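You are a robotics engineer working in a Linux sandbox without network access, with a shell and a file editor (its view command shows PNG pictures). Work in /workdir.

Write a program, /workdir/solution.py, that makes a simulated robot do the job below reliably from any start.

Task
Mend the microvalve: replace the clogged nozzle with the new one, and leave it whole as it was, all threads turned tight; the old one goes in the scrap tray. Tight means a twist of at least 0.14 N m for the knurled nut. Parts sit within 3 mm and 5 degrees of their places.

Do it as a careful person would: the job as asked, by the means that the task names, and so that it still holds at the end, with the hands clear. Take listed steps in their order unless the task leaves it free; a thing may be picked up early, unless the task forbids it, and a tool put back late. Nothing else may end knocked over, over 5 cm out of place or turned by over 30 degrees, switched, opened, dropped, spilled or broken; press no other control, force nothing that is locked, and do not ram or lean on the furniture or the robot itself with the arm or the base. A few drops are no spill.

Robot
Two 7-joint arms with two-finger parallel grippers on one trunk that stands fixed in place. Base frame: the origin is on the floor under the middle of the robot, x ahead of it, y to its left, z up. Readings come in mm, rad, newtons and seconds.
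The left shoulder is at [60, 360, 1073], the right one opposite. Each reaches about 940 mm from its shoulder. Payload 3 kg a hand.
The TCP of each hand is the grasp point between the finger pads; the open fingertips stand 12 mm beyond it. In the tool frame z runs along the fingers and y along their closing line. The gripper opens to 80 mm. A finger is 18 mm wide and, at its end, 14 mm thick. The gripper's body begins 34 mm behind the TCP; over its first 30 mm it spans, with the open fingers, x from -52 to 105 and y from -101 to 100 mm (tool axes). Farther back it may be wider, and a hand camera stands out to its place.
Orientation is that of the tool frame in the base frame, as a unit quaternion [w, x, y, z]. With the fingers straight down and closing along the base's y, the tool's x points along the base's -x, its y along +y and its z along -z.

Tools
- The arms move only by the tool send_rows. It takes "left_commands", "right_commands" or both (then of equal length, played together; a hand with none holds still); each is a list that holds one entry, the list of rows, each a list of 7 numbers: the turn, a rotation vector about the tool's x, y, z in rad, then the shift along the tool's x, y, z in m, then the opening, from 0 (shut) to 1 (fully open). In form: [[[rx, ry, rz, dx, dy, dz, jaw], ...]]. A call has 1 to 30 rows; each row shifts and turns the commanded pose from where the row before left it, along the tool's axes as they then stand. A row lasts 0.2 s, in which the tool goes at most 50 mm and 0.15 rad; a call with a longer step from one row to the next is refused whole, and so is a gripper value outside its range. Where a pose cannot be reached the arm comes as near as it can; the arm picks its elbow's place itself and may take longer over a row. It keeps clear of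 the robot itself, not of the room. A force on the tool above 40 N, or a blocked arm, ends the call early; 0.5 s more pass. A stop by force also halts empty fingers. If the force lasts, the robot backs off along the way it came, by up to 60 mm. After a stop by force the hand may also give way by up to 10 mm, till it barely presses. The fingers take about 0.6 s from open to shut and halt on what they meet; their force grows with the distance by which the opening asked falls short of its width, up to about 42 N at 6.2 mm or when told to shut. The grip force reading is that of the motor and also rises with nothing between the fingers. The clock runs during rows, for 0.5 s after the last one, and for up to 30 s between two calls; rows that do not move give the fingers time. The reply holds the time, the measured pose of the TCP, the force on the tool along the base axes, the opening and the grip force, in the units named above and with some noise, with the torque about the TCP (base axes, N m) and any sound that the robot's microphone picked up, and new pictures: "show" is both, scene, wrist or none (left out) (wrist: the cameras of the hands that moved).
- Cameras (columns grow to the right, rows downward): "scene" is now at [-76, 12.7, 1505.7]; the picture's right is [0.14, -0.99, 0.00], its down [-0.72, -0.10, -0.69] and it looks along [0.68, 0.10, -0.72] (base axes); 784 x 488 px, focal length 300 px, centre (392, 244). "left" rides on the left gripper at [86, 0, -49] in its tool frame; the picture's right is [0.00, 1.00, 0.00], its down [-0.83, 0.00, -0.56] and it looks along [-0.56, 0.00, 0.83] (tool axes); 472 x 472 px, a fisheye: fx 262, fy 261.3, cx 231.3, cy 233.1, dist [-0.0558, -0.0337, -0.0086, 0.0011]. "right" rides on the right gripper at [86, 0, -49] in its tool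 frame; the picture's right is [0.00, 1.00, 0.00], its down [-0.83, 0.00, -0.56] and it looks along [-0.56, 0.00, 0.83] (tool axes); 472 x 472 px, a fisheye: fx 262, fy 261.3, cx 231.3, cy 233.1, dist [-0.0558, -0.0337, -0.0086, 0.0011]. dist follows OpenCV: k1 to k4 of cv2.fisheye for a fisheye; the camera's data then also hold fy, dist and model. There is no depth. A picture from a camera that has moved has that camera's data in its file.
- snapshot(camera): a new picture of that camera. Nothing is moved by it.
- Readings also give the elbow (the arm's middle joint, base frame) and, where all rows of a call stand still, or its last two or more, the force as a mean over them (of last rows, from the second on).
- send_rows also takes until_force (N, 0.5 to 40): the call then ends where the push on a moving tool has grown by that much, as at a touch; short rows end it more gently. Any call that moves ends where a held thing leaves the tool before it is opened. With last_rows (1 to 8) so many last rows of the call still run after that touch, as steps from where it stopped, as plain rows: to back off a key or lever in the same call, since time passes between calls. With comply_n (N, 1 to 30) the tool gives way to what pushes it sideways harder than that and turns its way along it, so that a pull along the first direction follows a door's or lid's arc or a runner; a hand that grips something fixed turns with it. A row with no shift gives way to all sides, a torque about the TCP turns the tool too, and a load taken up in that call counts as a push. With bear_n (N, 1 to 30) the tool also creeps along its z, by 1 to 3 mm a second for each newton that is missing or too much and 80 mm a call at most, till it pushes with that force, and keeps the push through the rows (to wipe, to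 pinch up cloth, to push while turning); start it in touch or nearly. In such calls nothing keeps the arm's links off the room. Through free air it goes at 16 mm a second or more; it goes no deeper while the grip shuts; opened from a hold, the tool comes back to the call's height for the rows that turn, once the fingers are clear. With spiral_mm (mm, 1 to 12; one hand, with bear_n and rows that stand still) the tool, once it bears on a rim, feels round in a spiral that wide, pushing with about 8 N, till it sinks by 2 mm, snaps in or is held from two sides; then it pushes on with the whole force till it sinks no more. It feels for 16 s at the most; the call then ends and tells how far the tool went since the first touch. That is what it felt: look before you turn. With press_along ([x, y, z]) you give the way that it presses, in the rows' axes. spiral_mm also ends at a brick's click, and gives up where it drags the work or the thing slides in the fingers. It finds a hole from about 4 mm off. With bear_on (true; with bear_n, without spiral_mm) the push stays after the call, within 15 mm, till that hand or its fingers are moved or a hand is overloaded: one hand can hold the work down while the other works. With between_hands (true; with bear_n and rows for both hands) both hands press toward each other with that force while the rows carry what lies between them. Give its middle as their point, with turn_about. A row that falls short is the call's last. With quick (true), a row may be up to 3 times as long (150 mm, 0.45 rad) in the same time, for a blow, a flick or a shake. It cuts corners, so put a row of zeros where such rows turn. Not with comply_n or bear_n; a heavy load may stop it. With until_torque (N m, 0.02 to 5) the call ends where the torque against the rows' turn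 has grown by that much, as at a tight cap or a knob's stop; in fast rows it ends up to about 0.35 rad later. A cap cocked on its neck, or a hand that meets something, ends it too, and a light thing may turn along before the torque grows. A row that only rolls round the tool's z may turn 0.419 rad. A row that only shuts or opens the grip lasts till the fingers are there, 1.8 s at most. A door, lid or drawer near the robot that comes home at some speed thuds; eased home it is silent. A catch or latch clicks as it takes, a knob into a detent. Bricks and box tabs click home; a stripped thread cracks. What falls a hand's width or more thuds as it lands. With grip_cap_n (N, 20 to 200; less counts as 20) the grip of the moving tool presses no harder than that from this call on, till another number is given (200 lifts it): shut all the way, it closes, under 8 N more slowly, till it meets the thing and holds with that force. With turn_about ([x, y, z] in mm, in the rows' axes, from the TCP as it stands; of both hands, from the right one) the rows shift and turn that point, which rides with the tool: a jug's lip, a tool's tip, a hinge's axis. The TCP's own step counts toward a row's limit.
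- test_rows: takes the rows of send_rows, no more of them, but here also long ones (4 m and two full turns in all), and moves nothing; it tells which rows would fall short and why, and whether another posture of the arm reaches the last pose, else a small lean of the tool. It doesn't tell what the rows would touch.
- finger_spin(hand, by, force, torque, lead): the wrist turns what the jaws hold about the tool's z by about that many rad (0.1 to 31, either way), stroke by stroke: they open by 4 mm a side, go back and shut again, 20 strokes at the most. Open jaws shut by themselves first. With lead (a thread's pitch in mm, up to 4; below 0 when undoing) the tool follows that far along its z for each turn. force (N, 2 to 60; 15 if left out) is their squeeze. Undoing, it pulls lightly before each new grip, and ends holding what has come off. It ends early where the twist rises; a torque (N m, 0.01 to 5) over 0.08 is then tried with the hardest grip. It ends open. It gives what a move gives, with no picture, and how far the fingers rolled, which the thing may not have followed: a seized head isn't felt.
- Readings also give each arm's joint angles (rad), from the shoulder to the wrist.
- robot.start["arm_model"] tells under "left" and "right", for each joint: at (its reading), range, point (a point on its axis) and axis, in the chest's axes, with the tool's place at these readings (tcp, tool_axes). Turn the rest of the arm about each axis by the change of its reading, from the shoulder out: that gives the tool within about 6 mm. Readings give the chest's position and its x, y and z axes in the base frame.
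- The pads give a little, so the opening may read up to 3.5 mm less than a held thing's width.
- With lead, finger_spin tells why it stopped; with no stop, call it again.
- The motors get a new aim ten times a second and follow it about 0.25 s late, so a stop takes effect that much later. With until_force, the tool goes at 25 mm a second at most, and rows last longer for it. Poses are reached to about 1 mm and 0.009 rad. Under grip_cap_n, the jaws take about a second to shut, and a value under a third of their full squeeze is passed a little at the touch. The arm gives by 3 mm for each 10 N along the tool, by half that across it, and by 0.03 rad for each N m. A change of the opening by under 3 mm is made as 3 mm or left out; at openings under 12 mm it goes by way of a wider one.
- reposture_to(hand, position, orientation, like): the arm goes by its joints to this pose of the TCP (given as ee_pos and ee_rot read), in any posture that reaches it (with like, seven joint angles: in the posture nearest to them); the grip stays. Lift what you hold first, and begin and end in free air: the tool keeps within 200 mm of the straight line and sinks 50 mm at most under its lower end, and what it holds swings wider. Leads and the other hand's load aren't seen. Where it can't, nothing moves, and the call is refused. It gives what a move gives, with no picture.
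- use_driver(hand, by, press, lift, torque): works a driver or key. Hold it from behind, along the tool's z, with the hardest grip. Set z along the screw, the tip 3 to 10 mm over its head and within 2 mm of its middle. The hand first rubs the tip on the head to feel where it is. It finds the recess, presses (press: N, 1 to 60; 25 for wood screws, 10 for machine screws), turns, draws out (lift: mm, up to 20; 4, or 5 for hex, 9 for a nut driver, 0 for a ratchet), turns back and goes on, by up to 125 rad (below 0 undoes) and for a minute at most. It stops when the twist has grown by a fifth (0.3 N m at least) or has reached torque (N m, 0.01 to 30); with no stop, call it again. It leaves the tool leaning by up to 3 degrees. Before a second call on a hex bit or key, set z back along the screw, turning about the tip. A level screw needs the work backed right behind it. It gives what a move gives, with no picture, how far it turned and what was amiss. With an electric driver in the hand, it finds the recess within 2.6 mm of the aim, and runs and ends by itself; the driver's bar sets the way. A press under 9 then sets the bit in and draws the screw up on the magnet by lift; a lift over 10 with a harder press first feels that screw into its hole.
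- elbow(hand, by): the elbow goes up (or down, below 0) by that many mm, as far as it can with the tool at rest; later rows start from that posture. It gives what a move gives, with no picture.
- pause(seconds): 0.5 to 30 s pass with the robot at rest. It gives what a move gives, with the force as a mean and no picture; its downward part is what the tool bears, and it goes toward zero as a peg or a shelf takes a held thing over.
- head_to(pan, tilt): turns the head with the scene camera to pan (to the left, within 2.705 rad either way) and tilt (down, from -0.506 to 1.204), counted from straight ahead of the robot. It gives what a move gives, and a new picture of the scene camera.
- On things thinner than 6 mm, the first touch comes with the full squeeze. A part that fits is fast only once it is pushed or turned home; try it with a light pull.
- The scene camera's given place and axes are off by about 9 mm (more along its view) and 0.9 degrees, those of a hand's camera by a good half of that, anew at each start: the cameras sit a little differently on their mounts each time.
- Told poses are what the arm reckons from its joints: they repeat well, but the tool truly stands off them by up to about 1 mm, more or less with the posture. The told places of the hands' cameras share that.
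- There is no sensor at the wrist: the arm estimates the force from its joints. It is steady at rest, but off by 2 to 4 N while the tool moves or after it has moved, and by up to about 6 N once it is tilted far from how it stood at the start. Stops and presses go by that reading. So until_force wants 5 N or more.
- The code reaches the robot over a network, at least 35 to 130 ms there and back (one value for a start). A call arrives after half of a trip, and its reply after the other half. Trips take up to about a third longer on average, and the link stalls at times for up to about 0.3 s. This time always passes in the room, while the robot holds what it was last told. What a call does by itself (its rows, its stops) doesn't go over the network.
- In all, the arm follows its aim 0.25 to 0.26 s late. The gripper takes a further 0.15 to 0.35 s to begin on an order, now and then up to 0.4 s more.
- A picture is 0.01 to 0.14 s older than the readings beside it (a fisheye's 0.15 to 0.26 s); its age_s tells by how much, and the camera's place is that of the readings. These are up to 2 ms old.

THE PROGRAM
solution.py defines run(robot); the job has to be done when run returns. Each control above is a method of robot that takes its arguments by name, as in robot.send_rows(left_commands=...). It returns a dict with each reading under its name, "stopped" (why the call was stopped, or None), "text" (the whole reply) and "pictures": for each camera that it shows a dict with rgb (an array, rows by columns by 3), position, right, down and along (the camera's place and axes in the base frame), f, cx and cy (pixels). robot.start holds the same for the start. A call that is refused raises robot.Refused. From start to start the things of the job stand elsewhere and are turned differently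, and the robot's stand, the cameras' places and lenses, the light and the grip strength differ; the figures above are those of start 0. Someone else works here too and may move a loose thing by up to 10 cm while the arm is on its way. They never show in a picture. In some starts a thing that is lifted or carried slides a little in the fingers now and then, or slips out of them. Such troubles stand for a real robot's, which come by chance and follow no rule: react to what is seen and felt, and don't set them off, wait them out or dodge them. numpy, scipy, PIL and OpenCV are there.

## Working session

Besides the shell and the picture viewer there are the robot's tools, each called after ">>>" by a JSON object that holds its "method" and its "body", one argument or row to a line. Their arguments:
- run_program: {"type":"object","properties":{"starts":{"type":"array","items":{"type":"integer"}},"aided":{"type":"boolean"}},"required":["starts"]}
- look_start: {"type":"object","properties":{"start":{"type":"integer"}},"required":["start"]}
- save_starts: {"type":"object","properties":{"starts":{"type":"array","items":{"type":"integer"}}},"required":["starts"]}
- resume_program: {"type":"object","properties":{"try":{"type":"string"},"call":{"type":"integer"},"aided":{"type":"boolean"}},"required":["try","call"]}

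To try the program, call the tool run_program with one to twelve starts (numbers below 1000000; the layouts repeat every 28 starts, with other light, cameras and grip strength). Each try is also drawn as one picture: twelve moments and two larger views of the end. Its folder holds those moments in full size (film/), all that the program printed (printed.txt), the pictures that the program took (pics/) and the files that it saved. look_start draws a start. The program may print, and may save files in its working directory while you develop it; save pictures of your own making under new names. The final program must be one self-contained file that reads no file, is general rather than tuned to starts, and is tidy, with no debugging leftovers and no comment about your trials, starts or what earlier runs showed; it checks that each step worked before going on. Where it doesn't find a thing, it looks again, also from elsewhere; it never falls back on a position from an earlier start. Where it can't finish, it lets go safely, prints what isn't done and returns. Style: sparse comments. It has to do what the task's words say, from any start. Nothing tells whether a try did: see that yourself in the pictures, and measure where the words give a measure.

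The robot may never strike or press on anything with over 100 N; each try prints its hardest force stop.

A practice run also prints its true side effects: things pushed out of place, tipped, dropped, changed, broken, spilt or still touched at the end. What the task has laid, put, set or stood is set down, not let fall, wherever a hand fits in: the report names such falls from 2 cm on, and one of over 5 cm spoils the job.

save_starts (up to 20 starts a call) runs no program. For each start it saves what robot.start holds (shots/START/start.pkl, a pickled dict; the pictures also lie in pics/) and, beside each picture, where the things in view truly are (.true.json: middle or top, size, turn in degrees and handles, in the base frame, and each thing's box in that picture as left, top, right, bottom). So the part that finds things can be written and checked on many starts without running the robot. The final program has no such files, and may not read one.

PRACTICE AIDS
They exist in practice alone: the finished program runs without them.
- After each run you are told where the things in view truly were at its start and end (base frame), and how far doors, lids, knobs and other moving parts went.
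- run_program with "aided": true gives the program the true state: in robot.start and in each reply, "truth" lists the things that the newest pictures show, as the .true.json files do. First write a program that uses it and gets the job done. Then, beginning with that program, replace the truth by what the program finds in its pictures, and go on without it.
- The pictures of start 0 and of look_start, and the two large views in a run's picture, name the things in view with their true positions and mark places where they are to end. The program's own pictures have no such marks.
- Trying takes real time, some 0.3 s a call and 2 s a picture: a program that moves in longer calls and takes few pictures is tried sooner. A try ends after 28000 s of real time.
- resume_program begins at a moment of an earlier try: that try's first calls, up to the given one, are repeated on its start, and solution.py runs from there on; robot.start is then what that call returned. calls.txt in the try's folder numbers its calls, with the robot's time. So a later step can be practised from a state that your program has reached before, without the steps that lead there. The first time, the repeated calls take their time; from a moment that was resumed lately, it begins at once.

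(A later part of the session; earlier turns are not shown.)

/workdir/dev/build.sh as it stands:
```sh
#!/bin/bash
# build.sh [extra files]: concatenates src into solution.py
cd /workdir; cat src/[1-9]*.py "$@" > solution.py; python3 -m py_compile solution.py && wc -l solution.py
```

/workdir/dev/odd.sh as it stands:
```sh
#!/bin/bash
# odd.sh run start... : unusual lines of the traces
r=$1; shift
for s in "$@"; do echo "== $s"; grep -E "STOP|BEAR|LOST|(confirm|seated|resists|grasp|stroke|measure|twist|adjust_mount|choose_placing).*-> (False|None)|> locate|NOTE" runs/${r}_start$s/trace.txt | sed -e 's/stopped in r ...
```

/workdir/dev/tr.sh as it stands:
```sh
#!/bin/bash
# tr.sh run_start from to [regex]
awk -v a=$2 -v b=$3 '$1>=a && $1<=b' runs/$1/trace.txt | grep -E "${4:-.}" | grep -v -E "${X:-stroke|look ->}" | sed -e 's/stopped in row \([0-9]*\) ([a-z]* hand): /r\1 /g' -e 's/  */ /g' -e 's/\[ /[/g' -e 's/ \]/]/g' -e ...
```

>>> {"method": "run_program", "body": {
  "starts": [307,311,312,313,314,315,316,317,318,319,320,321],
  "aided": true
}}

```text
start 307: the program ran to its end; ended at 956 s after 422 calls; force stops 0; side effects: none; picture: runs/036_start307/film.png
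truly, at the start (base frame, mm): nozzle middle [863.0, -112.0, 734.0], turned 50.0 degrees; nozzle hood middle [660.0, 80.0, 802.0], turned -45.0 degrees; scrap top [688.0, -80.0, 724.0], turned 102.0 degrees; scrap tray middle [688.0, -80.0, 731.0], turned 102.0 degrees; leaflet middle [881.0, 245.0, 853.0], turned -41.0 degrees
truly, at the end (base frame, mm): nozzle hood middle [660.0, 80.0, 802.0], turned -45.0 degrees; clogged nozzle middle [691.0, -81.0, 738.0], turned -60.0 degrees; scrap top [688.0, -80.0, 724.0], turned 102.0 degrees
real 740 s, 42 pictures

start 311: the program ran to its end; ended at 837 s after 359 calls; force stops 0; side effects: none; picture: runs/036_start311/film.png
truly, at the start (base frame, mm): nozzle middle [812.0, 137.0, 734.0], turned -149.0 degrees; nozzle hood middle [660.0, 151.0, 802.0], turned -45.0 degrees; scrap top [644.0, -12.0, 724.0], turned 12.0 degrees; scrap tray middle [644.0, -12.0, 731.0], turned 12.0 degrees; leaflet middle [800.0, 370.0, 853.0], turned -55.0 degrees
truly, at the end (base frame, mm): nozzle hood middle [660.0, 151.0, 802.0], turned -45.0 degrees; clogged nozzle middle [645.0, -13.0, 738.0], turned -60.0 degrees; scrap top [644.0, -12.0, 724.0], turned 12.0 degrees
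real 648 s, 31 pictures

start 312: the program ran to its end; ended at 890 s after 373 calls; force stops 0; side effects: none; picture: runs/036_start312/film.png
truly, at the start (base frame, mm): nozzle middle [504.0, 57.0, 737.0], turned -12.0 degrees; nozzle hood middle [624.0, 45.0, 802.0], turned -45.0 degrees; scrap top [689.0, -137.0, 724.0], turned -69.0 degrees; scrap tray middle [689.0, -137.0, 731.0], turned -69.0 degrees; leaflet middle [854.0, 140.0, 853.0], turned -44.0 degrees
truly, at the end (base frame, mm): nozzle middle [625.0, 45.0, 800.0], turned 135.0 degrees; nozzle hood middle [624.0, 45.0, 802.0], turned -45.0 degrees; clogged nozzle middle [689.0, -139.0, 738.0], turned -60.0 degrees; scrap top [689.0, -137.0, 724.0], turned -69.0 degrees; door lever middle [573.0, 801.0, 1021.0], turned to -0.0 degrees (shut 0.0, open 40.0)
truly, parts that move: door lever turns from 0 (shut) to 40 (open) degrees: -0 at the start, -0 to -0 on the way, -0 at the end
real 735 s, 31 pictures

start 313: the program ran to its end; ended at 898 s after 353 calls; force stops 1, the hardest at 40 N; side effects: none; picture: runs/036_start313/film.png
truly, at the start (base frame, mm): nozzle middle [574.0, -402.0, 734.0], turned -37.0 degrees; nozzle hood middle [473.0, -310.0, 802.0], turned -90.0 degrees; scrap top [355.0, -475.0, 724.0], turned 20.0 degrees; scrap tray middle [355.0, -475.0, 731.0], turned 20.0 degrees
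truly, at the end (base frame, mm): nozzle middle [473.0, -310.0, 800.0], turned 29.0 degrees; nozzle hood middle [473.0, -310.0, 802.0], turned -90.0 degrees; clogged nozzle middle [356.0, -478.0, 738.0], turned -119.0 degrees; scrap top [355.0, -475.0, 724.0], turned 20.0 degrees; scrap tray middle [355.0, -475.0, 731.0], turned 20.0 degrees
real 668 s, 27 pictures

start 314: the program ran to its end; ended at 885 s after 378 calls; force stops 0; side effects: none; picture: runs/036_start314/film.png
truly, at the start (base frame, mm): nozzle middle [797.0, -152.0, 734.0], turned -69.0 degrees; nozzle hood middle [660.0, 80.0, 802.0], turned -45.0 degrees; scrap top [662.0, -81.0, 724.0], turned -110.0 degrees; scrap tray middle [662.0, -81.0, 731.0], turned -110.0 degrees; leaflet middle [854.0, 220.0, 853.0], turned -41.0 degrees
truly, at the end (base frame, mm): nozzle hood middle [660.0, 80.0, 802.0], turned -45.0 degrees; clogged nozzle middle [663.0, -82.0, 738.0], turned -60.0 degrees; scrap top [662.0, -81.0, 724.0], turned -110.0 degrees
real 693 s, 34 pictures

start 315: the program ran to its end; ended at 859 s after 357 calls; force stops 0; side effects: none; picture: runs/036_start315/film.png
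truly, at the start (base frame, mm): nozzle middle [872.0, -193.0, 734.0], turned -121.0 degrees; nozzle hood middle [660.0, 9.0, 802.0], turned -45.0 degrees; scrap top [753.0, -179.0, 724.0], turned -32.0 degrees; leaflet middle [807.0, 242.0, 853.0], turned -61.0 degrees; scrap tray middle [753.0, -179.0, 731.0], turned -32.0 degrees
truly, at the end (base frame, mm): nozzle middle [660.0, 10.0, 800.0], turned -106.0 degrees; nozzle hood middle [660.0, 9.0, 802.0], turned -45.0 degrees; clogged nozzle middle [755.0, -179.0, 738.0], turned -60.0 degrees; scrap top [753.0, -179.0, 724.0], turned -32.0 degrees
truly, parts that move: door lever turns from 0 (shut) to 40 (open) degrees: -0 at the start, -0 to -0 on the way, -0 at the end
real 677 s, 30 pictures

start 316: the program ran to its end; ended at 829 s after 339 calls; force stops 0; side effects: none; picture: runs/036_start316/film.png
truly, at the start (base frame, mm): nozzle middle [480.0, -137.0, 734.0], turned -73.0 degrees; nozzle hood middle [523.0, 140.0, 802.0], turned -90.0 degrees; scrap top [388.0, -61.0, 724.0], turned 168.0 degrees; leaflet middle [775.0, 112.0, 853.0], turned -96.0 degrees; scrap tray middle [388.0, -61.0, 731.0], turned 168.0 degrees
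truly, at the end (base frame, mm): nozzle hood middle [523.0, 140.0, 802.0], turned -90.0 degrees; clogged nozzle middle [387.0, -60.0, 738.0], turned -120.0 degrees; scrap top [388.0, -61.0, 724.0], turned 168.0 degrees
real 624 s, 27 pictures

start 317: the program ran to its end; ended at 1133 s after 523 calls; force stops 0; side effects: none; picture: runs/036_start317/film.png
truly, at the start (base frame, mm): nozzle middle [859.0, -46.0, 734.0], turned 27.0 degrees; nozzle hood middle [660.0, 9.0, 802.0], turned -45.0 degrees; scrap top [680.0, -170.0, 724.0], turned -168.0 degrees; leaflet middle [776.0, 251.0, 853.0], turned -31.0 degrees; scrap tray middle [680.0, -170.0, 731.0], turned -168.0 degrees
truly, at the end (base frame, mm): nozzle middle [660.0, 9.0, 800.0], turned 75.0 degrees; nozzle hood middle [660.0, 9.0, 802.0], turned -45.0 degrees; clogged nozzle middle [683.0, -171.0, 738.0], turned -60.0 degrees; scrap top [680.0, -170.0, 724.0], turned -168.0 degrees
truly, parts that move: door lever turns from 0 (shut) to 40 (open) degrees: -0 at the start, -0 to -0 on the way, -0 at the end
real 897 s, 54 pictures

start 318: the program ran to its end; ended at 842 s after 342 calls; force stops 0; side effects: none; picture: runs/036_start318/film.png
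truly, at the start (base frame, mm): nozzle middle [765.0, 91.0, 734.0], turned -83.0 degrees; nozzle hood middle [660.0, 80.0, 802.0], turned -45.0 degrees; scrap top [672.0, -97.0, 724.0], turned -34.0 degrees; leaflet middle [811.0, 313.0, 853.0], turned -52.0 degrees; scrap tray middle [672.0, -97.0, 731.0], turned -34.0 degrees
truly, at the end (base frame, mm): nozzle hood middle [660.0, 80.0, 802.0], turned -45.0 degrees; clogged nozzle middle [672.0, -97.0, 738.0], turned -60.0 degrees; scrap top [672.0, -97.0, 724.0], turned -34.0 degrees
real 658 s, 29 pictures

start 319: the program ran to its end; ended at 848 s after 351 calls; force stops 0; side effects: none; picture: runs/036_start319/film.png
truly, at the start (base frame, mm): nozzle middle [614.0, 147.0, 734.0], turned -167.0 degrees; nozzle hood middle [660.0, 80.0, 802.0], turned -45.0 degrees; scrap top [654.0, -65.0, 724.0], turned -23.0 degrees; scrap tray middle [654.0, -65.0, 731.0], turned -23.0 degrees; leaflet middle [873.0, 215.0, 853.0], turned -48.0 degrees
truly, at the end (base frame, mm): nozzle hood middle [660.0, 80.0, 802.0], turned -45.0 degrees; clogged nozzle middle [657.0, -66.0, 738.0], turned -75.0 degrees; scrap top [654.0, -65.0, 724.0], turned -23.0 degrees
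real 652 s, 30 pictures

start 320: the program ran to its end; ended at 844 s after 355 calls; force stops 0; side effects: none; picture: runs/036_start320/film.png
truly, at the start (base frame, mm): nozzle middle [679.0, 234.0, 734.0], turned 129.0 degrees; nozzle hood middle [624.0, 186.0, 802.0], turned -45.0 degrees; scrap top [598.0, 16.0, 724.0], turned 177.0 degrees; leaflet middle [859.0, 318.0, 853.0], turned -57.0 degrees; scrap tray middle [598.0, 16.0, 731.0], turned 177.0 degrees
truly, at the end (base frame, mm): nozzle hood middle [624.0, 186.0, 802.0], turned -45.0 degrees; clogged nozzle middle [598.0, 15.0, 738.0], turned -60.0 degrees; scrap top [598.0, 16.0, 724.0], turned 177.0 degrees
real 647 s, 32 pictures

start 321: the program ran to its end; ended at 836 s after 345 calls; force stops 0; side effects: none; picture: runs/036_start321/film.png
truly, at the start (base frame, mm): nozzle middle [731.0, -88.0, 734.0], turned 126.0 degrees; nozzle hood middle [660.0, 9.0, 802.0], turned -45.0 degrees; scrap top [609.0, -156.0, 724.0], turned -30.0 degrees; leaflet middle [796.0, 195.0, 853.0], turned -45.0 degrees; scrap tray middle [609.0, -156.0, 731.0], turned -30.0 degrees
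truly, at the end (base frame, mm): nozzle middle [660.0, 9.0, 800.0], turned 135.0 degrees; nozzle hood middle [660.0, 9.0, 802.0], turned -45.0 degrees; clogged nozzle middle [611.0, -157.0, 738.0], turned -60.0 degrees; scrap top [609.0, -156.0, 724.0], turned -30.0 degrees
truly, parts that move: door lever turns from 0 (shut) to 40 (open) degrees: -0 at the start, -0 to -0 on the way, -0 at the end
real 651 s, 30 pictures
```

```bash
cd /workdir && N=22 W=150 dev/odd.sh 036 307 311 312 313 314 315 316 317 318 319 320 321 | grep -v "NOTE twist 0\|NOTE twist 1$"; grep -c "" runs/036_start3*/printed.txt | tr '\n' ' '
```

```text
== 307
 363 > locate new nozzle
 432 > locate new nozzle
 683 STOP <[-55.7 -53.7 130.9] h-9 p0> j24 gap0.0 f[-0.4 -1.4 0.3] r8 the held thing left thud
 684 > locate nut
 895 > locate hood
== 311
 60 STOP <[ -49.9 -184.3 158.3] h-15 p0> j35 gap6.6 f[0.6 0.1 0.2] r7 the held thing left thud
 62 > locate hood
 370 > locate new nozzle
 403 > locate new nozzle
== 312
 377 > locate new nozzle
 433 > locate new nozzle
== 313
 406 > locate new nozzle
 439 BEAR <[-0.7 0.8 80.9] h150 p1> j30 gap16.2 f[ 0.7 1.9 -0.5] r3 it sank and bears a 'the right tool went since the first touch: [1.1, 0.9, -7.0]',
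 836 NOTE unreachable R <[ 9. -130.5 34. ] h-180 p-0>
 836 NOTE unreachable R <[ 9. -130.5 34. ] h-180 p-0>
== 314
 362 > locate new nozzle
 428 > locate new nozzle
== 315
 360 > locate new nozzle
 393 > locate new nozzle
== 316
 383 > locate new nozzle
== 317
 71 STOP <[ -9.4 -149.8 87.6] h-180 p-0> j29 gap0.0 f[-1.2 -1.1 0.7] r11 the held thing lef 
 72 > locate hood
 203 STOP <[ -48.3 -105.4 126.7] h-149 p0> j35 gap0.0 f[ 0. -0.5 1. ] r5 the held thing left thud
 204 > locate nut
 394 > locate new nozzle
 428 > locate new nozzle
 476 STOP <[ 266.2 -147.4 127.5] h150 p-0> j19 gap0.0 f[-1.7 0.2 0.2] r4 the held thing left 
 477 > locate heater plate
 540 BEAR <[ 29.3 -0.4 106.6] h177 p-0> j25 gap19.8 f[-0.6 -1.1 0.6] r3 it sank and bears a 'the right tool went since the first touch: [-0.1, 0.1, -0
 727 > locate nut
 768 > locate nut
 989 > locate hood
 1047 > locate hood
== 318
 55 > locate new nozzle
== 319
 368 > locate new nozzle
 407 > locate new nozzle
== 320
 54 > locate new nozzle
 407 > locate new nozzle
== 321
 367 > locate new nozzle
 402 confirm heater plate v18 -> False <[-130.9 -189.7 4.5] y15 t0@148> err[ 12.5 -64.1 0.2] dyaw0 truetilt0
 402 > locate heater plate
 460 BEAR <[ 30.1 -0.1 106.3] h180 p-0> j42 gap19.8 f[-1.2 -1.8 -0.6] r3 it sank and bears a 'the right tool went since the first touch: [0.0, 0.0, -0
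runs/036_start307/printed.txt:1 runs/036_start311/printed.txt:1 runs/036_start312/printed.txt:1 runs/036_start313/printed.txt:1 runs/036_start314/printed.txt:1 runs/036_start315/printed.txt:1 runs/036_start316/printed.txt:1 runs/036_start317/printed.txt:1 runs/036_start318/printed.txt:1 runs/036_start319/printed.txt:1 runs/036_start320/printed.txt:1 runs/036_start321/printed.txt:1 
```

```bash
cd /workdir && N=40 X="stroke" dev/tr.sh 036_start313 800 900; N=50 X="stroke" dev/tr.sh 036_start317 985 1133
```

```text
 824 grasp grip20 -> True <[-30.5 0.2 100.4] h-128 p0> j26 gap20.1 
 825 resists R nut -> True <[-30.4 0.4 100.4] h-132 p0> j26 gap19.8 r3 the torque grew by the amount asked; the commanded pose is now the measured one
 835 feel <[-29.8 0.1 101.] h180 p-0> -> True <[-29.3 0.4 111.7] h-180 p0> j24 gap0.0 r5 the force on the to 
 836 touch_top R [-29.8 0.1 99.] 89.9 -> 819.2 
 836 > snap_on_hood
 836 > put_on hood
 836 choose_grasp -> (1.3,R,<[9. -130.5 34.] h-180 p-0> open48 grip34 hold[0. 0. 11.]) 
 836 NOTE unreachable R <[9. -130.5 34.] h-180 p-0>
 836 NOTE unreachable R <[9. -130.5 34.] h-180 p-0>
 847 confirm hood v25 -> True <[9.5 -130.3 23.] y0 t0@18> err[0.4 0.4 -1.] dyaw-0 tt0
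 853 feel <[9.5 -130.3 34.] h-180 p-0> 7 -> False <[9.1 -130.2 34.6] h180 p-0> j119 gap47.4 
 856 grasp grip34 -> True <[9.1 -130.2 34.7] h180 p-0> j119 gap33.9 
 861 check_hold R -> None v26 hold [0.9 0. 10.6] tilt 0.2 err[0.2 0.1 -0.3] dyaw-0 tt0
 861 > insert R
 866 HEARD snap
 866 feel <[-1.1 -0.2 89.6] h180 p-0> 6 -> True <[-0.9 0.5 92.5] h180 p-0> j112 gap33.9 r13 the force on the t snap
 866 > press R
 876 feel <[0. 0. 108.] h180 p-0> -> True <[-0. 0.6 118.5] h180 p0> j105 gap0.0 r4 the force on the to 
 878 touch_top R [0. 0. 106.] 89.9 -> 826.0 
 878 > withdraw R
 886 untwist <[129.8 -132.4 403.] h90 p-0> -> None NOTE twist 0
 891 look -> v27 <[167.2 -103.9 78.1] h90 p-0>
 891 confirm clogged nozzle v27 -> True <[168.1 -115.8 18.5] y-31 t0@-144> err[0.6 -0.3 0.5] dyaw-2 tt0
 891 > clear_hands
 892 > withdraw L
 894 > withdraw R
 986 feel <[-24.4 -158.3 37.3] y30 t110@30> 6 -> True <[-24.5 -158.4 45.2] y31 t110@30> j108 gap47.1 r9 the force on the to 
 989 > locate hood
 989 > withdraw R
 1000 untwist <[88.5 -544.7 402.7] h45 p-0> -> None NOTE twist 1
 1006 look -> v45 <[-12.1 -175.3 163.7] h90 p0>
 1011 look -> v46 <[19.8 -117.3 136.3] h179 p0>
 1011 measure hood (v45,v46) [-4.8 -117.3 19.2] -> (0.8,<[-10.5 -149.2 44.8] y120 t90@-60>) m0.82 err[0.4 1.1 0.1] dyaw-12 tt90
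 1014 look -> v47 <[24.7 -192.8 131.6] h135 p15>
 1014 darkest 1 -> 0.4 
 1020 look -> v48 <[-22.3 -95.9 131.6] h-90 p15>
 1020 darkest -1 -> 0.0 
 1020 choose_grasp -> (56.2,R,<[-4.5 -159.7 78.3] h120 p20> open48 grip34 hold[0.2 0. 35.5]) 
 1027 confirm hood v49 -> True <[-10.2 -149.3 44.8] y120 t90@-60> err[0.6 0.9 0.1] dyaw-12 tt90
 1031 feel <[-4.2 -159.7 78.3] h120 p20> 7 -> False <[-4.3 -159.6 78.2] h120 p20> j33 gap48.1 
 1034 grasp grip34 -> True <[-4.2 -159.3 78.2] h120 p20> j33 gap33.8 
 1036 > put_aside R
 1036 choose_grasp -> (1.9,R,<[-10. -150. 34.] h-180 p0> open48 grip34 hold[0. 0. 11.]) 
 1036 > set_down R <[-43.4 -150. 34.8] y-0 t110@-0>
 1044 feel <[-43.4 -150. 26.8] y-0 t110@-0> 6 -> True <[-43.7 -149.6 34.5] y-0 t110@0> j56 gap33.8 r9 the force on the to 
 1047 > locate hood
 1051 look -> v50 <[7.2 -167.6 139.8] h135 p-0>
 1056 look -> v51 <[4.6 -122.6 136.4] h-135 p-0>
 1056 measure hood (v50,v51) [-14.2 -140.6 19.2] -> (0.8,<[-11.1 -149.2 23.] y-180 t0@-180>) m0.81 err[0. 1.5 -0.7] dyaw0 tt0
 1066 feel <[-11.1 -149.2 49.] h90 p-0> -> True <[-10.8 -149.3 60.3] h90 p-0> j19 gap0.0 r4 the force on the to 
 1068 touch_top R [-11.1 -149.2 47.] 45.4 -> 768.1 
 1068 choose_grasp -> (1.9,R,<[-11.1 -149.2 34.] h-180 p0> open48 grip34 hold[0. 0. 11.]) 
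 1072 confirm hood v52 -> True <[-10.8 -149. 23.] y-180 t0@-180> err[0.4 1.5 -0.7] dyaw0 tt0
 1076 feel <[-10.8 -149. 34.] h-180 p0> 7 -> False <[-10.6 -148.7 34.1] h180 p-0> j1 gap48.1 
 1079 grasp grip34 -> True <[-10.7 -148.8 33.9] h180 p-0> j1 gap33.8 
 1088 check_hold R -> None v53 hold [0.3 0. 9.5] tilt 0.9 err[0.2 0.4 0.2] dyaw0 tt1
 1088 > insert R
 1096 feel <[-0. -0.2 88.5] h-0 p-1> 6 -> True <[1. 0. 93.4] h0 p-1> j27 gap33.8 r13 the force on the t 
 1096 > press R
 1097 push <[0.8 0.2 93.2] h0 p-1> j27 gap33.8 
 1098 push <[0.8 0.3 93.1] h0 p-1> j27 gap33.8 
 1099 push <[0.8 0.2 93.] h0 p-1> j27 gap33.8 
 1100 push <[1.1 0.4 92.9] h-0 p-1> j27 gap33.8 
 1102 push <[1. 0.4 92.7] h-0 p-1> j27 gap33.8 
 1103 push <[0.9 0.3 92.7] h-0 p-1> j27 gap33.8 
 1104 HEARD snap
 1104 push <[0.6 -0.1 91.9] h-0 p-1> j27 gap33.8 snap
 1119 feel <[0. -0. 108.] h180 p-0> -> True <[0.1 -0.1 118.4] h180 p0> j6 gap0.0 r5 the force on the to 
 1120 touch_top R [0. -0. 106.] 135.4 -> 826.2 
 1124 look -> v54 <[130.5 -108.4 76.1] h165 p0>
 1124 confirm clogged nozzle v54 -> True <[142.9 -111.6 18.5] y-14 t0@138> err[0. 1.2 0.8] dyaw1 tt0
 1124 > clear_hands
 1125 > withdraw L
 1126 > withdraw R
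```

```bash
cd /workdir && cat dev/drops.py; cat src/10_geometry.py src/20_vision.py
```

```text
# ---- development: lets every part fall once on its way
DROPPED = set()
_travel = Job.travel
def travel(self, arm, goal):
    part = arm.load
    if part is None or part in DROPPED or DEV['rng'].random() > (0.9 if part is self.plate else 0.55):
        if part: DROPPED.add(part)
        return _travel(self, arm, goal)
    DROPPED.add(part); rng = DEV['rng']
    for _ in range(200):
        xy = rng.uniform([-120, -110], [120, 90]); clear = self.uprights(part).distance(apply(self.bench, [*xy, 20]))[0]
        T = pose(apply(self.bench, [*xy, rng.uniform(70, 150)]), turn([*rng.uniform(-25, 25, 2), 0]) @ hand_axes(rng.uniform(0, 360)))
        if 0.8 * part.shape.radius < clear < part.shape.radius + 45 and arm.leeway(T) > 0 and arm.body().clearance(T, self.obstacles())[0] > 10 and self.way(arm, T): break
    else: return _travel(self, arm, goal)
    _travel(self, arm, T)
    say('NOTE DROP', part.name, fmt(arm.T))
    arm.jaws(arm.grip.width + 20); arm.jaws(0.0); arm.go(shifted(T, Z * 25))
    return False
Job.travel = travel
def run(robot):
    DEV['rng'] = np.random.default_rng(int(robot.start['pictures']['scene']['rgb'].sum()))
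    job = Job(robot); skip = False
    for name, step in job.steps():
        if skip and 'hood' not in name: continue
        try: step()
        except Exception as e:
            say('NOTE FAIL', name, traceback.format_exc()[-600:] if not isinstance(e, Trouble) else e); print('FAIL', name, repr(e)); skip = True
            try: job.clear_hands()
            except Exception: break
    job.clear_hands()
"""Replaces the clogged nozzle of the microvalve. Lengths are in mm, angles in degrees."""
import itertools
from collections import namedtuple
from contextlib import suppress
from functools import cached_property

import cv2
import numpy as np
from scipy.ndimage import map_coordinates
from scipy.optimize import least_squares
from scipy.spatial.transform import Rotation

X, Y, Z = np.eye(3)
FINGERS_DOWN = np.diag([-1.0, 1.0, -1.0])


class Trouble(Exception):
    """A step that cannot be finished."""


# ---------------------------------------------------------------- geometry

def unit(v):
    return v / (np.linalg.norm(v, axis=-1, keepdims=True) + 1e-12)


def wrap(angle, period=360):
    return (angle + period / 2) % period - period / 2


def bearing(v):
    return np.degrees(np.arctan2(v[..., 1], v[..., 0]))


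def angle_between(a, b):
    return np.degrees(np.arccos(np.clip(np.sum(unit(a) * unit(b), -1), -1, 1)))


def turn(rotvec):
    return Rotation.from_rotvec(rotvec, degrees=True).as_matrix()


def swing(a, b):
    """The least rotation that takes direction a to direction b."""
    axis = np.cross(a, b)
    if np.linalg.norm(axis) < 1e-9:
        axis = np.cross(a, X if abs(a[0]) < 0.5 else Y)
    return turn(unit(axis) * angle_between(a, b))


def pose(p=(0, 0, 0), R=np.eye(3)):
    T = np.eye(4)
    T[:3, :3], T[:3, 3] = R, p
    return T


def shifted(T, by):
    T = np.array(T)
    T[..., :3, 3] += by
    return T


def nudged(T, x):
    """T shifted by x[:3] and turned about its own origin by x[3:]."""
    return pose(T[:3, 3] + x[:3], turn(x[3:6]) @ T[:3, :3])


def apply(T, points):
    return np.asarray(points, float) @ T[:3, :3].T + T[:3, 3]


inv = np.linalg.inv


def hand_axes(heading, pitch=0.0):
    """Tool axes with the camera facing heading and the fingers leaning that way by pitch."""
    return turn(Z * heading) @ turn(-Y * pitch) @ FINGERS_DOWN


class Boxes:
    """Oriented boxes, each a pose and three half sizes."""

    def __init__(self, poses, halves):
        self.T, self.half = np.reshape(poses, (-1, 4, 4)), np.reshape(halves, (-1, 3))

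    @staticmethod
    def spanning(*spans):
        spans = np.array(spans, float).reshape(-1, 3, 2)
        return Boxes([pose(c) for c in spans.mean(2)], np.abs(np.diff(spans, axis=2)) / 2)

    def at(self, T):
        return Boxes(T @ self.T, self.half)

    def __add__(self, other):
        return Boxes(np.concatenate([self.T, other.T]), np.concatenate([self.half, other.half]))

    def corners(self):
        signs = np.array(list(itertools.product((-1, 1), repeat=3)))
        return np.vstack([apply(T, signs * half) for T, half in zip(self.T, self.half)])

    def distance(self, points):
        local = np.einsum('nmi,mij->nmj', np.reshape(points, (-1, 1, 3)) - self.T[:, :3, 3], self.T[:, :3, :3])
        return np.linalg.norm(np.maximum(np.abs(local) - self.half, 0), axis=2).min(1, initial=1e3)

    def hit(self, origin, rays, grow=0.0):
        """Distance along each ray to the first box."""
        depth = np.full(len(rays), np.inf)
        for T, half in zip(self.T, self.half + grow):
            start, step = (origin - T[:3, 3]) @ T[:3, :3], rays @ T[:3, :3] + 1e-12
            a, b = (-half - start) / step, (half - start) / step
            near, far = np.minimum(a, b).max(1), np.maximum(a, b).min(1)
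            depth = np.where((near < far) & (far > 0), np.minimum(depth, near), depth)
        return depth

    def clearance(self, poses, others, enough=30.0):
        """Least gap (by separating axes) to the others, with these boxes carried to each of the poses."""
        poses = np.reshape(poses, (-1, 4, 4))
        mine = poses[:, None] @ self.T
        offset = mine[:, :, None, :3, 3] - others.T[:, :3, 3]
        outside = np.abs(np.einsum('nabi,bij->nabj', offset, others.T[:, :3, :3], optimize=True)) - others.half
        n, a, b = np.nonzero(outside.max(3) - np.linalg.norm(self.half, axis=1)[:, None] < enough)
        axes, ha, hb = mine[n, a, :3, :3], self.half[a], others.half[b]
        R = axes.transpose(0, 2, 1) @ others.T[b, :3, :3]
        t, size = np.einsum('ki,kij->kj', offset[n, a, b], axes), np.abs(R)
        gap = np.maximum((np.abs(t) - ha - np.einsum('kij,kj->ki', size, hb)).max(1),
                         (outside[n, a, b] - np.einsum('kij,ki->kj', size, ha)).max(1))
        for i, j in itertools.product(range(3), repeat=2):
            i1, i2, j1, j2 = (i + 1) % 3, (i + 2) % 3, (j + 1) % 3, (j + 2) % 3
            apart = (np.abs(t[:, i2] * R[:, i1, j] - t[:, i1] * R[:, i2, j])
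                     - ha[:, i1] * size[:, i2, j] - ha[:, i2] * size[:, i1, j]
                     - hb[:, j1] * size[:, i, j2] - hb[:, j2] * size[:, i, j1])
            length = np.hypot(R[:, i1, j], R[:, i2, j])
            gap = np.where(length > 0.02, np.maximum(gap, apart / (length + 1e-9)), gap)
        least = np.full(len(poses), enough)
        np.minimum.at(least, n, gap)
        return least


NOTHING = Boxes([], [])


def ring(radius, z, sides=16, phase=0.0):
    a = np.radians(phase + np.arange(sides) * 360 / sides)
    return np.column_stack([radius * np.cos(a), radius * np.sin(a), np.full(sides, float(z))])


def lattice(xs, ys, zs):
    return np.array(list(itertools.product(xs, ys, zs)), float)


def square(reach, step):
    steps = np.arange(-reach, reach + step / 2, step)
    return lattice(steps, steps, [0])


def rounded(half_x, half_y, radius, z):
    corner = ring(radius, z, 12, 15)
    return corner + np.sign(corner) * [half_x - radius, half_y - radius, 0]


# ---------------------------------------------------------------- pictures

class View:
    """A picture, white-balanced on the bench, with its camera's geometry."""

    def __init__(self, picture, arm=None, fingers=NOTHING):
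        self.lens, self.arm, self.fingers = picture, arm, fingers
        self.told = pose(picture['position'], np.column_stack([picture[k] for k in ('right', 'down', 'along')]))
        rgb = picture['rgb'].astype(np.float32)
        level = rgb.mean(2)
        pale = (np.ptp(rgb, axis=2) < 0.35 * level) & (level >= np.median(level[level > 12]))
        self.rgb = rgb / np.median(rgb[pale], axis=0)
        r, g, b = cv2.GaussianBlur(self.rgb, (0, 0), 0.7).transpose(2, 0, 1)
        self.red, self.yellow, self.level = (r - g) / (r + g + 0.1), (g - b) / (g + b + 0.1), (r + g + b) / 3

    @property
    def T(self):
        return self.told @ self.arm.mount if self.arm else self.told

    @property
    def eye(self):
        return self.T[:3, 3]

    @cached_property
    def edges(self):
        """The edges' doubled direction as two components, and their strength from 0 to 1."""
        dy, dx = np.gradient(np.log(self.level + 0.1))
        square = dx ** 2 + dy ** 2
        return np.array([dx ** 2 - dy ** 2, 2 * dx * dy, square]) / (square + (0.005 + 1.6 * np.median(square) ** 0.5) ** 2)

    def bend(self, theta):
        return theta * np.polyval([*self.lens['dist'][::-1], 1], theta ** 2)

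    def project(self, points):
        lens, P = self.lens, apply(inv(self.T), points)
        r = np.hypot(P[..., 0], P[..., 1]) + 1e-9
        theta = np.minimum(np.arctan2(r, P[..., 2]), 1.15)
        scale = (self.bend(theta) if 'dist' in lens else np.tan(theta)) / r
        return P[..., :2] * scale[..., None] * [lens['f'], lens.get('fy', lens['f'])] + [lens['cx'], lens['cy']]

    def own_rays(self, pixels):
        lens = self.lens
        xy = (np.asarray(pixels, float) - [lens['cx'], lens['cy']]) / [lens['f'], lens.get('fy', lens['f'])]
        r = np.linalg.norm(xy, axis=-1, keepdims=True) + 1e-9
        table = np.linspace(0, 1.15, 400)
        theta = np.interp(r, self.bend(table), table) if 'dist' in lens else np.arctan(r)
        return np.concatenate([xy / r * np.sin(theta), np.cos(theta)], axis=-1)

    def rays(self, pixels):
        return self.own_rays(pixels) @ self.T[:3, :3].T

    def on_level(self, pixels, z):
        rays = self.rays(pixels)
        return self.eye + rays * (z - self.eye[2]) / np.minimum(rays[..., 2:], -1e-3)

    def inside(self, pixels):
        pixels = np.asarray(pixels)
        h, w = self.level.shape
        within = np.all((pixels > 3) & (pixels < [w - 4, h - 4]), axis=-1)
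        if 'dist' in self.lens:
            within &= np.linalg.norm(pixels - [self.lens['cx'], self.lens['cy']], axis=-1) < 0.9 * self.lens['f']
        return within

    def sample(self, image, pixels):
        return map_coordinates(image, np.moveaxis(pixels[..., ::-1], -1, 0), order=1, mode='nearest')

    def blobs(self, mask, least=12):
        """Pixel lists of the connected patches of a mask."""
        count, labels, stats, _ = cv2.connectedComponentsWithStats(mask.astype(np.uint8))
        return [np.argwhere(labels == i)[:, ::-1] for i in range(1, count) if stats[i, cv2.CC_STAT_AREA] >= least]

    def outline(self, blob, tint):
        """Sub-pixel points on a blob's rim, where the linear tint falls off sharply."""
        mask = np.zeros(self.level.shape, np.uint8)
        mask[blob[:, 1], blob[:, 0]] = 1
        rim = max(cv2.findContours(mask, cv2.RETR_EXTERNAL, cv2.CHAIN_APPROX_NONE)[0], key=len)[:, 0].astype(float)
        along = unit(np.roll(rim, -3, 0) - np.roll(rim, 3, 0))
        keep = slice(None, None, max(1, len(rim) // 120))
        rim, out = rim[keep], np.column_stack([-along[:, 1], along[:, 0]])[keep]
        steps = np.arange(-3.5, 3.6, 0.5)
        profile = self.sample(self.rgb @ np.array(tint, np.float32), rim[:, None] + out[:, None] * steps[:, None])
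        fall = profile[:, :-2] - profile[:, 2:]
        weight = np.maximum(fall - 0.5 * fall.max(1, keepdims=True), 0) + 1e-9
        rim = rim + out * (weight @ steps[1:-1] / weight.sum(1))[:, None]
        return rim[self.inside(rim) & (fall.max(1) > max(0, 0.4 * np.percentile(fall.max(1), 70)))]


def off_silhouette(pieces, T, camera, rays):
    """Signed distance of camera rays from the silhouette of convex pieces at pose T, in mm at the thing."""
    local = inv(camera) @ T
    reach = np.linalg.norm(local[:3, 3])
    ahead = local[:3, 3] / reach
    side = unit(np.array([ahead[2], 0, -ahead[0]]))
    frame = np.column_stack([side, np.cross(ahead, side), ahead])
    seen = rays @ frame
    seen = reach * seen[:, :2] / np.maximum(seen[:, 2:], 0.05)
    off = np.full(len(rays), np.inf)
    for piece in pieces:
        corners = apply(local, piece) @ frame
        corners = reach * corners[:, :2] / np.maximum(corners[:, 2:], 1)
        hull = corners[cv2.convexHull(corners.astype(np.float32), returnPoints=False)[:, 0]]
        normal = unit((np.roll(hull, -1, 0) - hull)[:, ::-1] * [1, -1])
        off = np.minimum(off, (seen @ normal.T - np.sum(hull * normal, 1)).max(1))
    return off


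def softened(residual):
    return np.sign(residual) * np.sqrt(np.log1p(residual ** 2))


def fit_pose(pieces, guess, rims, freedom, scales=(4.0, 0.8)):
    """Best pose for rims [(view, pixels)] and the share of rim points on its silhouette.

    Each row of freedom is one likely nudge of the guess."""
    freedom = np.array(freedom, float)
    rays = [(view.T, view.own_rays(pixels)) for view, pixels in rims]
    grain = [0.4 + 0.7 * np.linalg.norm(guess[:3, 3] - view.eye) / view.lens['f'] for view, _ in rims]

    def misses(x):
        T = nudged(guess, x @ freedom)
        return [off_silhouette(pieces, T, *seen) / g for seen, g in zip(rays, grain)]

    def residual(x, scale):
        return np.concatenate([x] + [softened(m / scale) * min(1, 5 / np.sqrt(len(m))) for m in misses(x)])

    x = np.zeros(len(freedom))
    for scale in scales:
        x = least_squares(residual, x, args=(scale,), method='lm', xtol=1e-4, ftol=1e-4, max_nfev=150).x
    return nudged(guess, x @ freedom), float(np.mean([np.mean(1 / (1 + m ** 4)) for m in misses(x)]))


def sliding(shift, spin):
    return [[shift, 0, 0, 0, 0, 0], [0, shift, 0, 0, 0, 0], [0, 0, 0, 0, 0, spin]]


def crossing(a, rays_a, b, rays_b):
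    """Where rays from eyes a and b pass closest, and by how much they miss."""
    normal = np.cross(rays_a, rays_b)
    normal = normal / (np.sum(normal ** 2, -1, keepdims=True) + 1e-9)
    p = a + rays_a * np.sum(np.cross(b - a, rays_b) * normal, -1, keepdims=True)
    q = b + rays_b * np.sum(np.cross(b - a, rays_a) * normal, -1, keepdims=True)
    return (p + q) / 2, np.linalg.norm(p - q, axis=-1)


def printed_points(a, b):
    """Places of the features that two views share."""
    sift = cv2.SIFT_create(contrastThreshold=0.02)
    (keys_a, marks_a), (keys_b, marks_b) = (
        sift.detectAndCompute(np.clip(v.level * 170, 0, 255).astype(np.uint8), None) for v in (a, b))
    if min(len(keys_a), len(keys_b)) < 2:
        return np.zeros((0, 3))
    pairs = [(keys_a[m.queryIdx].pt, keys_b[m.trainIdx].pt)
             for m, second in cv2.BFMatcher().knnMatch(marks_a, marks_b, k=2) if m.distance < 0.8 * second.distance]
    pairs = np.reshape(pairs, (-1, 2, 2)) - 0.25
    rays_a, rays_b = a.rays(pairs[:, 0]), b.rays(pairs[:, 1])
    points, miss = crossing(a.eye, rays_a, b.eye, rays_b)
    return points[(miss < 3) & (angle_between(rays_a, rays_b) > 8)]


def edge_match(view, points, ways, shifts):
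    """For each shift, how well the picture's edges run through the points in those directions."""
    pixels, middle = view.project(points), points.mean(0)
    dx, dy = unit(view.project(points + ways) - pixels).T
    places = pixels + (view.project(middle + shifts) - view.project(middle))[:, None]
    return (view.sample(view.edges[0], places) * (dy ** 2 - dx ** 2) - view.sample(view.edges[1], places) * 2 * dx * dy).mean(1)
```

```bash
cd /workdir && dev/build.sh dev/trace.py dev/drops.py
```

```text
1943 solution.py
```

>>> {"method": "run_program", "body": {
  "starts": [322,323,324,325,326,327,328,329,330,331,332,333],
  "aided": true
}}

```text
start 322: the program ran to its end; ended at 1330 s after 597 calls; force stops 1, the hardest at 40 N; side effects: none; picture: runs/037_start322/film.png
truly, at the start (base frame, mm): nozzle middle [599.0, 233.0, 740.0], turned -77.0 degrees; nozzle hood middle [695.0, 115.0, 802.0], turned -45.0 degrees; scrap top [657.0, -78.0, 724.0], turned -53.0 degrees; scrap tray middle [657.0, -78.0, 731.0], turned -53.0 degrees; leaflet middle [803.0, 335.0, 853.0], turned -53.0 degrees
truly, at the end (base frame, mm): nozzle middle [695.0, 116.0, 800.0], turned -165.0 degrees; heater plate middle [696.0, 115.0, 800.0], turned -46.0 degrees; nozzle hood middle [814.0, 130.0, 747.0], turned -53.0 degrees; knurled nut middle [674.0, 136.0, 812.0], turned -63.0 degrees; knurled nut middle [716.0, 94.0, 812.0], turned 40.0 degrees; clogged nozzle middle [657.0, -80.0, 732.0], turned -135.0 degrees; scrap top [657.0, -78.0, 724.0], turned -53.0 degrees
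FAIL snap the hood on Trouble('the hood could not be picked up')

start 323: the program ran to its end; ended at 1085 s after 483 calls; force stops 1, the hardest at 40 N; side effects: none; picture: runs/037_start323/film.png
truly, at the start (base frame, mm): nozzle middle [550.0, -124.0, 734.0], turned 62.0 degrees; nozzle hood middle [660.0, 9.0, 802.0], turned -45.0 degrees; scrap top [692.0, -149.0, 724.0], turned -13.0 degrees; scrap tray middle [692.0, -149.0, 731.0], turned -13.0 degrees; leaflet middle [862.0, 130.0, 853.0], turned -55.0 degrees
truly, at the end (base frame, mm): nozzle middle [660.0, 9.0, 800.0], turned 135.0 degrees; nozzle hood middle [660.0, 9.0, 802.0], turned -45.0 degrees; clogged nozzle middle [698.0, -136.0, 731.0], turned 46.0 degrees; scrap top [692.0, -149.0, 724.0], turned -13.0 degrees
truly, parts that move: door lever turns from 0 (shut) to 40 (open) degrees: -0 at the start, -0 to -0 on the way, -0 at the end

start 324: the program ran to its end; ended at 1041 s after 473 calls; force stops 0; side effects: none; picture: runs/037_start324/film.png
truly, at the start (base frame, mm): nozzle middle [746.0, 12.0, 740.0], turned 171.0 degrees; nozzle hood middle [589.0, 80.0, 802.0], turned -45.0 degrees; scrap top [560.0, -80.0, 724.0], turned -29.0 degrees; leaflet middle [712.0, 311.0, 853.0], turned -48.0 degrees; scrap tray middle [560.0, -80.0, 731.0], turned -29.0 degrees
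truly, at the end (base frame, mm): nozzle hood middle [589.0, 80.0, 802.0], turned -45.0 degrees; clogged nozzle middle [563.0, -80.0, 738.0], turned 76.0 degrees; scrap top [560.0, -80.0, 724.0], turned -29.0 degrees

start 325: the program ran to its end; ended at 1200 s after 593 calls; force stops 1, the hardest at 40 N; side effects: none; picture: runs/037_start325/film.png
truly, at the start (base frame, mm): nozzle middle [397.0, 42.0, 734.0], turned 84.0 degrees; nozzle hood middle [473.0, 90.0, 802.0], turned -90.0 degrees; scrap top [385.0, -96.0, 724.0], turned -68.0 degrees; leaflet middle [725.0, -15.0, 853.0], turned -103.0 degrees; scrap tray middle [385.0, -96.0, 731.0], turned -68.0 degrees
truly, at the end (base frame, mm): nozzle hood middle [473.0, 90.0, 802.0], turned -90.0 degrees; clogged nozzle middle [386.0, -98.0, 732.0], turned 77.0 degrees; scrap top [385.0, -97.0, 724.0], turned -68.0 degrees

start 326: the program ran to its end; ended at 737 s after 325 calls; force stops 0; side effects: none; picture: runs/037_start326/film.png
truly, at the start (base frame, mm): nozzle middle [745.0, 165.0, 734.0], turned -9.0 degrees; nozzle hood middle [660.0, 80.0, 802.0], turned -45.0 degrees; scrap top [703.0, -68.0, 724.0], turned -158.0 degrees; leaflet middle [853.0, 280.0, 853.0], turned -36.0 degrees; scrap tray middle [703.0, -68.0, 731.0], turned -158.0 degrees
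truly, at the end (base frame, mm): nozzle middle [745.0, 165.0, 734.0], turned -9.0 degrees; heater plate middle [608.0, 183.0, 732.0], turned 123.0 degrees; nozzle hood middle [660.0, 80.0, 802.0], turned -45.0 degrees; knurled nut middle [773.0, 116.0, 730.0], turned -18.0 degrees; knurled nut middle [573.0, -6.0, 730.0], turned -17.0 degrees; clogged nozzle middle [620.0, 158.0, 744.0], turned -100.0 degrees; scrap top [703.0, -68.0, 724.0], turned -158.0 degrees
FAIL scrap the clogged nozzle Trouble('the clogged nozzle could not be picked up')

start 327: the program ran to its end; ended at 767 s after 394 calls; force stops 0; side effects: none; picture: runs/037_start327/film.png
truly, at the start (base frame, mm): nozzle middle [740.0, 71.0, 734.0], turned 55.0 degrees; nozzle hood middle [660.0, 9.0, 802.0], turned -45.0 degrees; scrap top [691.0, -154.0, 724.0], turned 110.0 degrees; leaflet middle [893.0, 127.0, 853.0], turned -50.0 degrees; scrap tray middle [691.0, -154.0, 731.0], turned 110.0 degrees
truly, at the end (base frame, mm): nozzle middle [660.0, 9.0, 800.0], turned 75.0 degrees; heater plate middle [573.0, -18.0, 724.0], turned -66.0 degrees; nozzle hood middle [660.0, 9.0, 802.0], turned -45.0 degrees; knurled nut middle [745.0, -259.0, 727.0], turned 59.0 degrees; knurled nut middle [622.0, -54.0, 727.0], turned 15.0 degrees; clogged nozzle middle [693.0, -154.0, 732.0], turned -167.0 degrees; scrap top [691.0, -154.0, 724.0], turned 110.0 degrees
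FAIL put the heater plate back Trouble('the heater plate could not be picked up')

start 328: the program ran to its end; ended at 1101 s after 470 calls; force stops 1, the hardest at 40 N; side effects: none; picture: runs/037_start328/film.png
truly, at the start (base frame, mm): nozzle middle [466.0, 121.0, 728.0], turned -165.0 degrees; nozzle hood middle [523.0, 40.0, 802.0], turned -90.0 degrees; scrap top [389.0, -117.0, 724.0], turned -69.0 degrees; leaflet middle [723.0, 2.0, 853.0], turned -97.0 degrees; scrap tray middle [389.0, -117.0, 731.0], turned -69.0 degrees
truly, at the end (base frame, mm): nozzle middle [523.0, 40.0, 800.0], turned -90.0 degrees; nozzle hood middle [523.0, 40.0, 802.0], turned -90.0 degrees; clogged nozzle middle [388.0, -116.0, 738.0], turned -90.0 degrees; scrap top [389.0, -117.0, 724.0], turned -69.0 degrees

start 329: the program ran to its end; ended at 1109 s after 567 calls; force stops 0; side effects: jv nut0 on the floor; picture: runs/037_start329/film.png
truly, at the start (base frame, mm): nozzle middle [679.0, 73.0, 730.0], turned -119.0 degrees; nozzle hood middle [766.0, 45.0, 802.0], turned -45.0 degrees; scrap top [830.0, -150.0, 724.0], turned -29.0 degrees
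truly, at the end (base frame, mm): nozzle middle [679.0, 73.0, 730.0], turned -119.0 degrees; heater plate middle [766.0, 45.0, 800.0], turned -45.0 degrees; nozzle hood middle [766.0, 45.0, 802.0], turned -45.0 degrees; scrap top [830.0, -150.0, 724.0], turned -29.0 degrees
FAIL take a nut off Trouble('the nut was not found')

start 330: the program ran to its end; ended at 1076 s after 486 calls; force stops 0; side effects: none; picture: runs/037_start330/film.png
truly, at the start (base frame, mm): nozzle middle [608.0, -40.0, 734.0], turned 6.0 degrees; nozzle hood middle [523.0, 40.0, 802.0], turned -90.0 degrees; scrap top [435.0, -155.0, 724.0], turned -124.0 degrees; scrap tray middle [435.0, -155.0, 731.0], turned -124.0 degrees; leaflet middle [769.0, -2.0, 853.0], turned -91.0 degrees
truly, at the end (base frame, mm): nozzle middle [523.0, 40.0, 800.0], turned 30.0 degrees; nozzle hood middle [523.0, 40.0, 802.0], turned -90.0 degrees; clogged nozzle middle [435.0, -154.0, 738.0], turned -105.0 degrees; scrap top [434.0, -156.0, 724.0], turned -125.0 degrees

start 331: the program ran to its end; ended at 761 s after 407 calls; force stops 0; side effects: jv nut0 on the floor; picture: runs/037_start331/film.png
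truly, at the start (base frame, mm): nozzle middle [799.0, 54.0, 734.0], turned -45.0 degrees; nozzle hood middle [624.0, 45.0, 802.0], turned -45.0 degrees; scrap top [548.0, -108.0, 724.0], turned -47.0 degrees; scrap tray middle [548.0, -108.0, 731.0], turned -47.0 degrees
truly, at the end (base frame, mm): nozzle middle [799.0, 54.0, 734.0], turned -45.0 degrees; nozzle hood middle [624.0, 45.0, 802.0], turned -45.0 degrees; scrap top [548.0, -108.0, 724.0], turned -47.0 degrees; door lever middle [573.0, 801.0, 1021.0], turned to -0.0 degrees (shut 0.0, open 40.0)
truly, parts that move: door lever turns from 0 (shut) to 40 (open) degrees: -0 at the start, -0 to -0 on the way, -0 at the end
FAIL take a nut off Trouble('the nut was not found')

start 332: the program ran to its end; ended at 855 s after 395 calls; force stops 0; side effects: none; picture: runs/037_start332/film.png
truly, at the start (base frame, mm): nozzle middle [645.0, 30.0, 734.0], turned -106.0 degrees; nozzle hood middle [523.0, 40.0, 802.0], turned -90.0 degrees; scrap top [392.0, -115.0, 724.0], turned -29.0 degrees; leaflet middle [798.0, 89.0, 853.0], turned -90.0 degrees; scrap tray middle [392.0, -115.0, 731.0], turned -29.0 degrees
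truly, at the end (base frame, mm): nozzle middle [523.0, 40.0, 800.0], turned 150.0 degrees; heater plate middle [597.0, 1.0, 724.0], turned -93.0 degrees; nozzle hood middle [523.0, 40.0, 802.0], turned -89.0 degrees; knurled nut middle [473.0, -190.0, 727.0], turned 26.0 degrees; knurled nut middle [437.0, 13.0, 727.0], turned 7.0 degrees; clogged nozzle middle [392.0, -116.0, 738.0], turned -90.0 degrees; scrap top [392.0, -115.0, 724.0], turned -29.0 degrees
FAIL put the heater plate back Trouble('the heater plate could not be picked up')

start 333: the program ran to its end; ended at 1338 s after 691 calls; force stops 0; side effects: none; picture: runs/037_start333/film.png
truly, at the start (base frame, mm): nozzle middle [558.0, -23.0, 734.0], turned -75.0 degrees; nozzle hood middle [589.0, 80.0, 802.0], turned -45.0 degrees; scrap top [634.0, -91.0, 724.0], turned 41.0 degrees; leaflet middle [780.0, 230.0, 853.0], turned -36.0 degrees; scrap tray middle [634.0, -91.0, 731.0], turned 41.0 degrees
truly, at the end (base frame, mm): nozzle hood middle [589.0, 80.0, 802.0], turned -45.0 degrees; clogged nozzle middle [635.0, -93.0, 738.0], turned -60.0 degrees; scrap top [634.0, -91.0, 724.0], turned 41.0 degrees
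```

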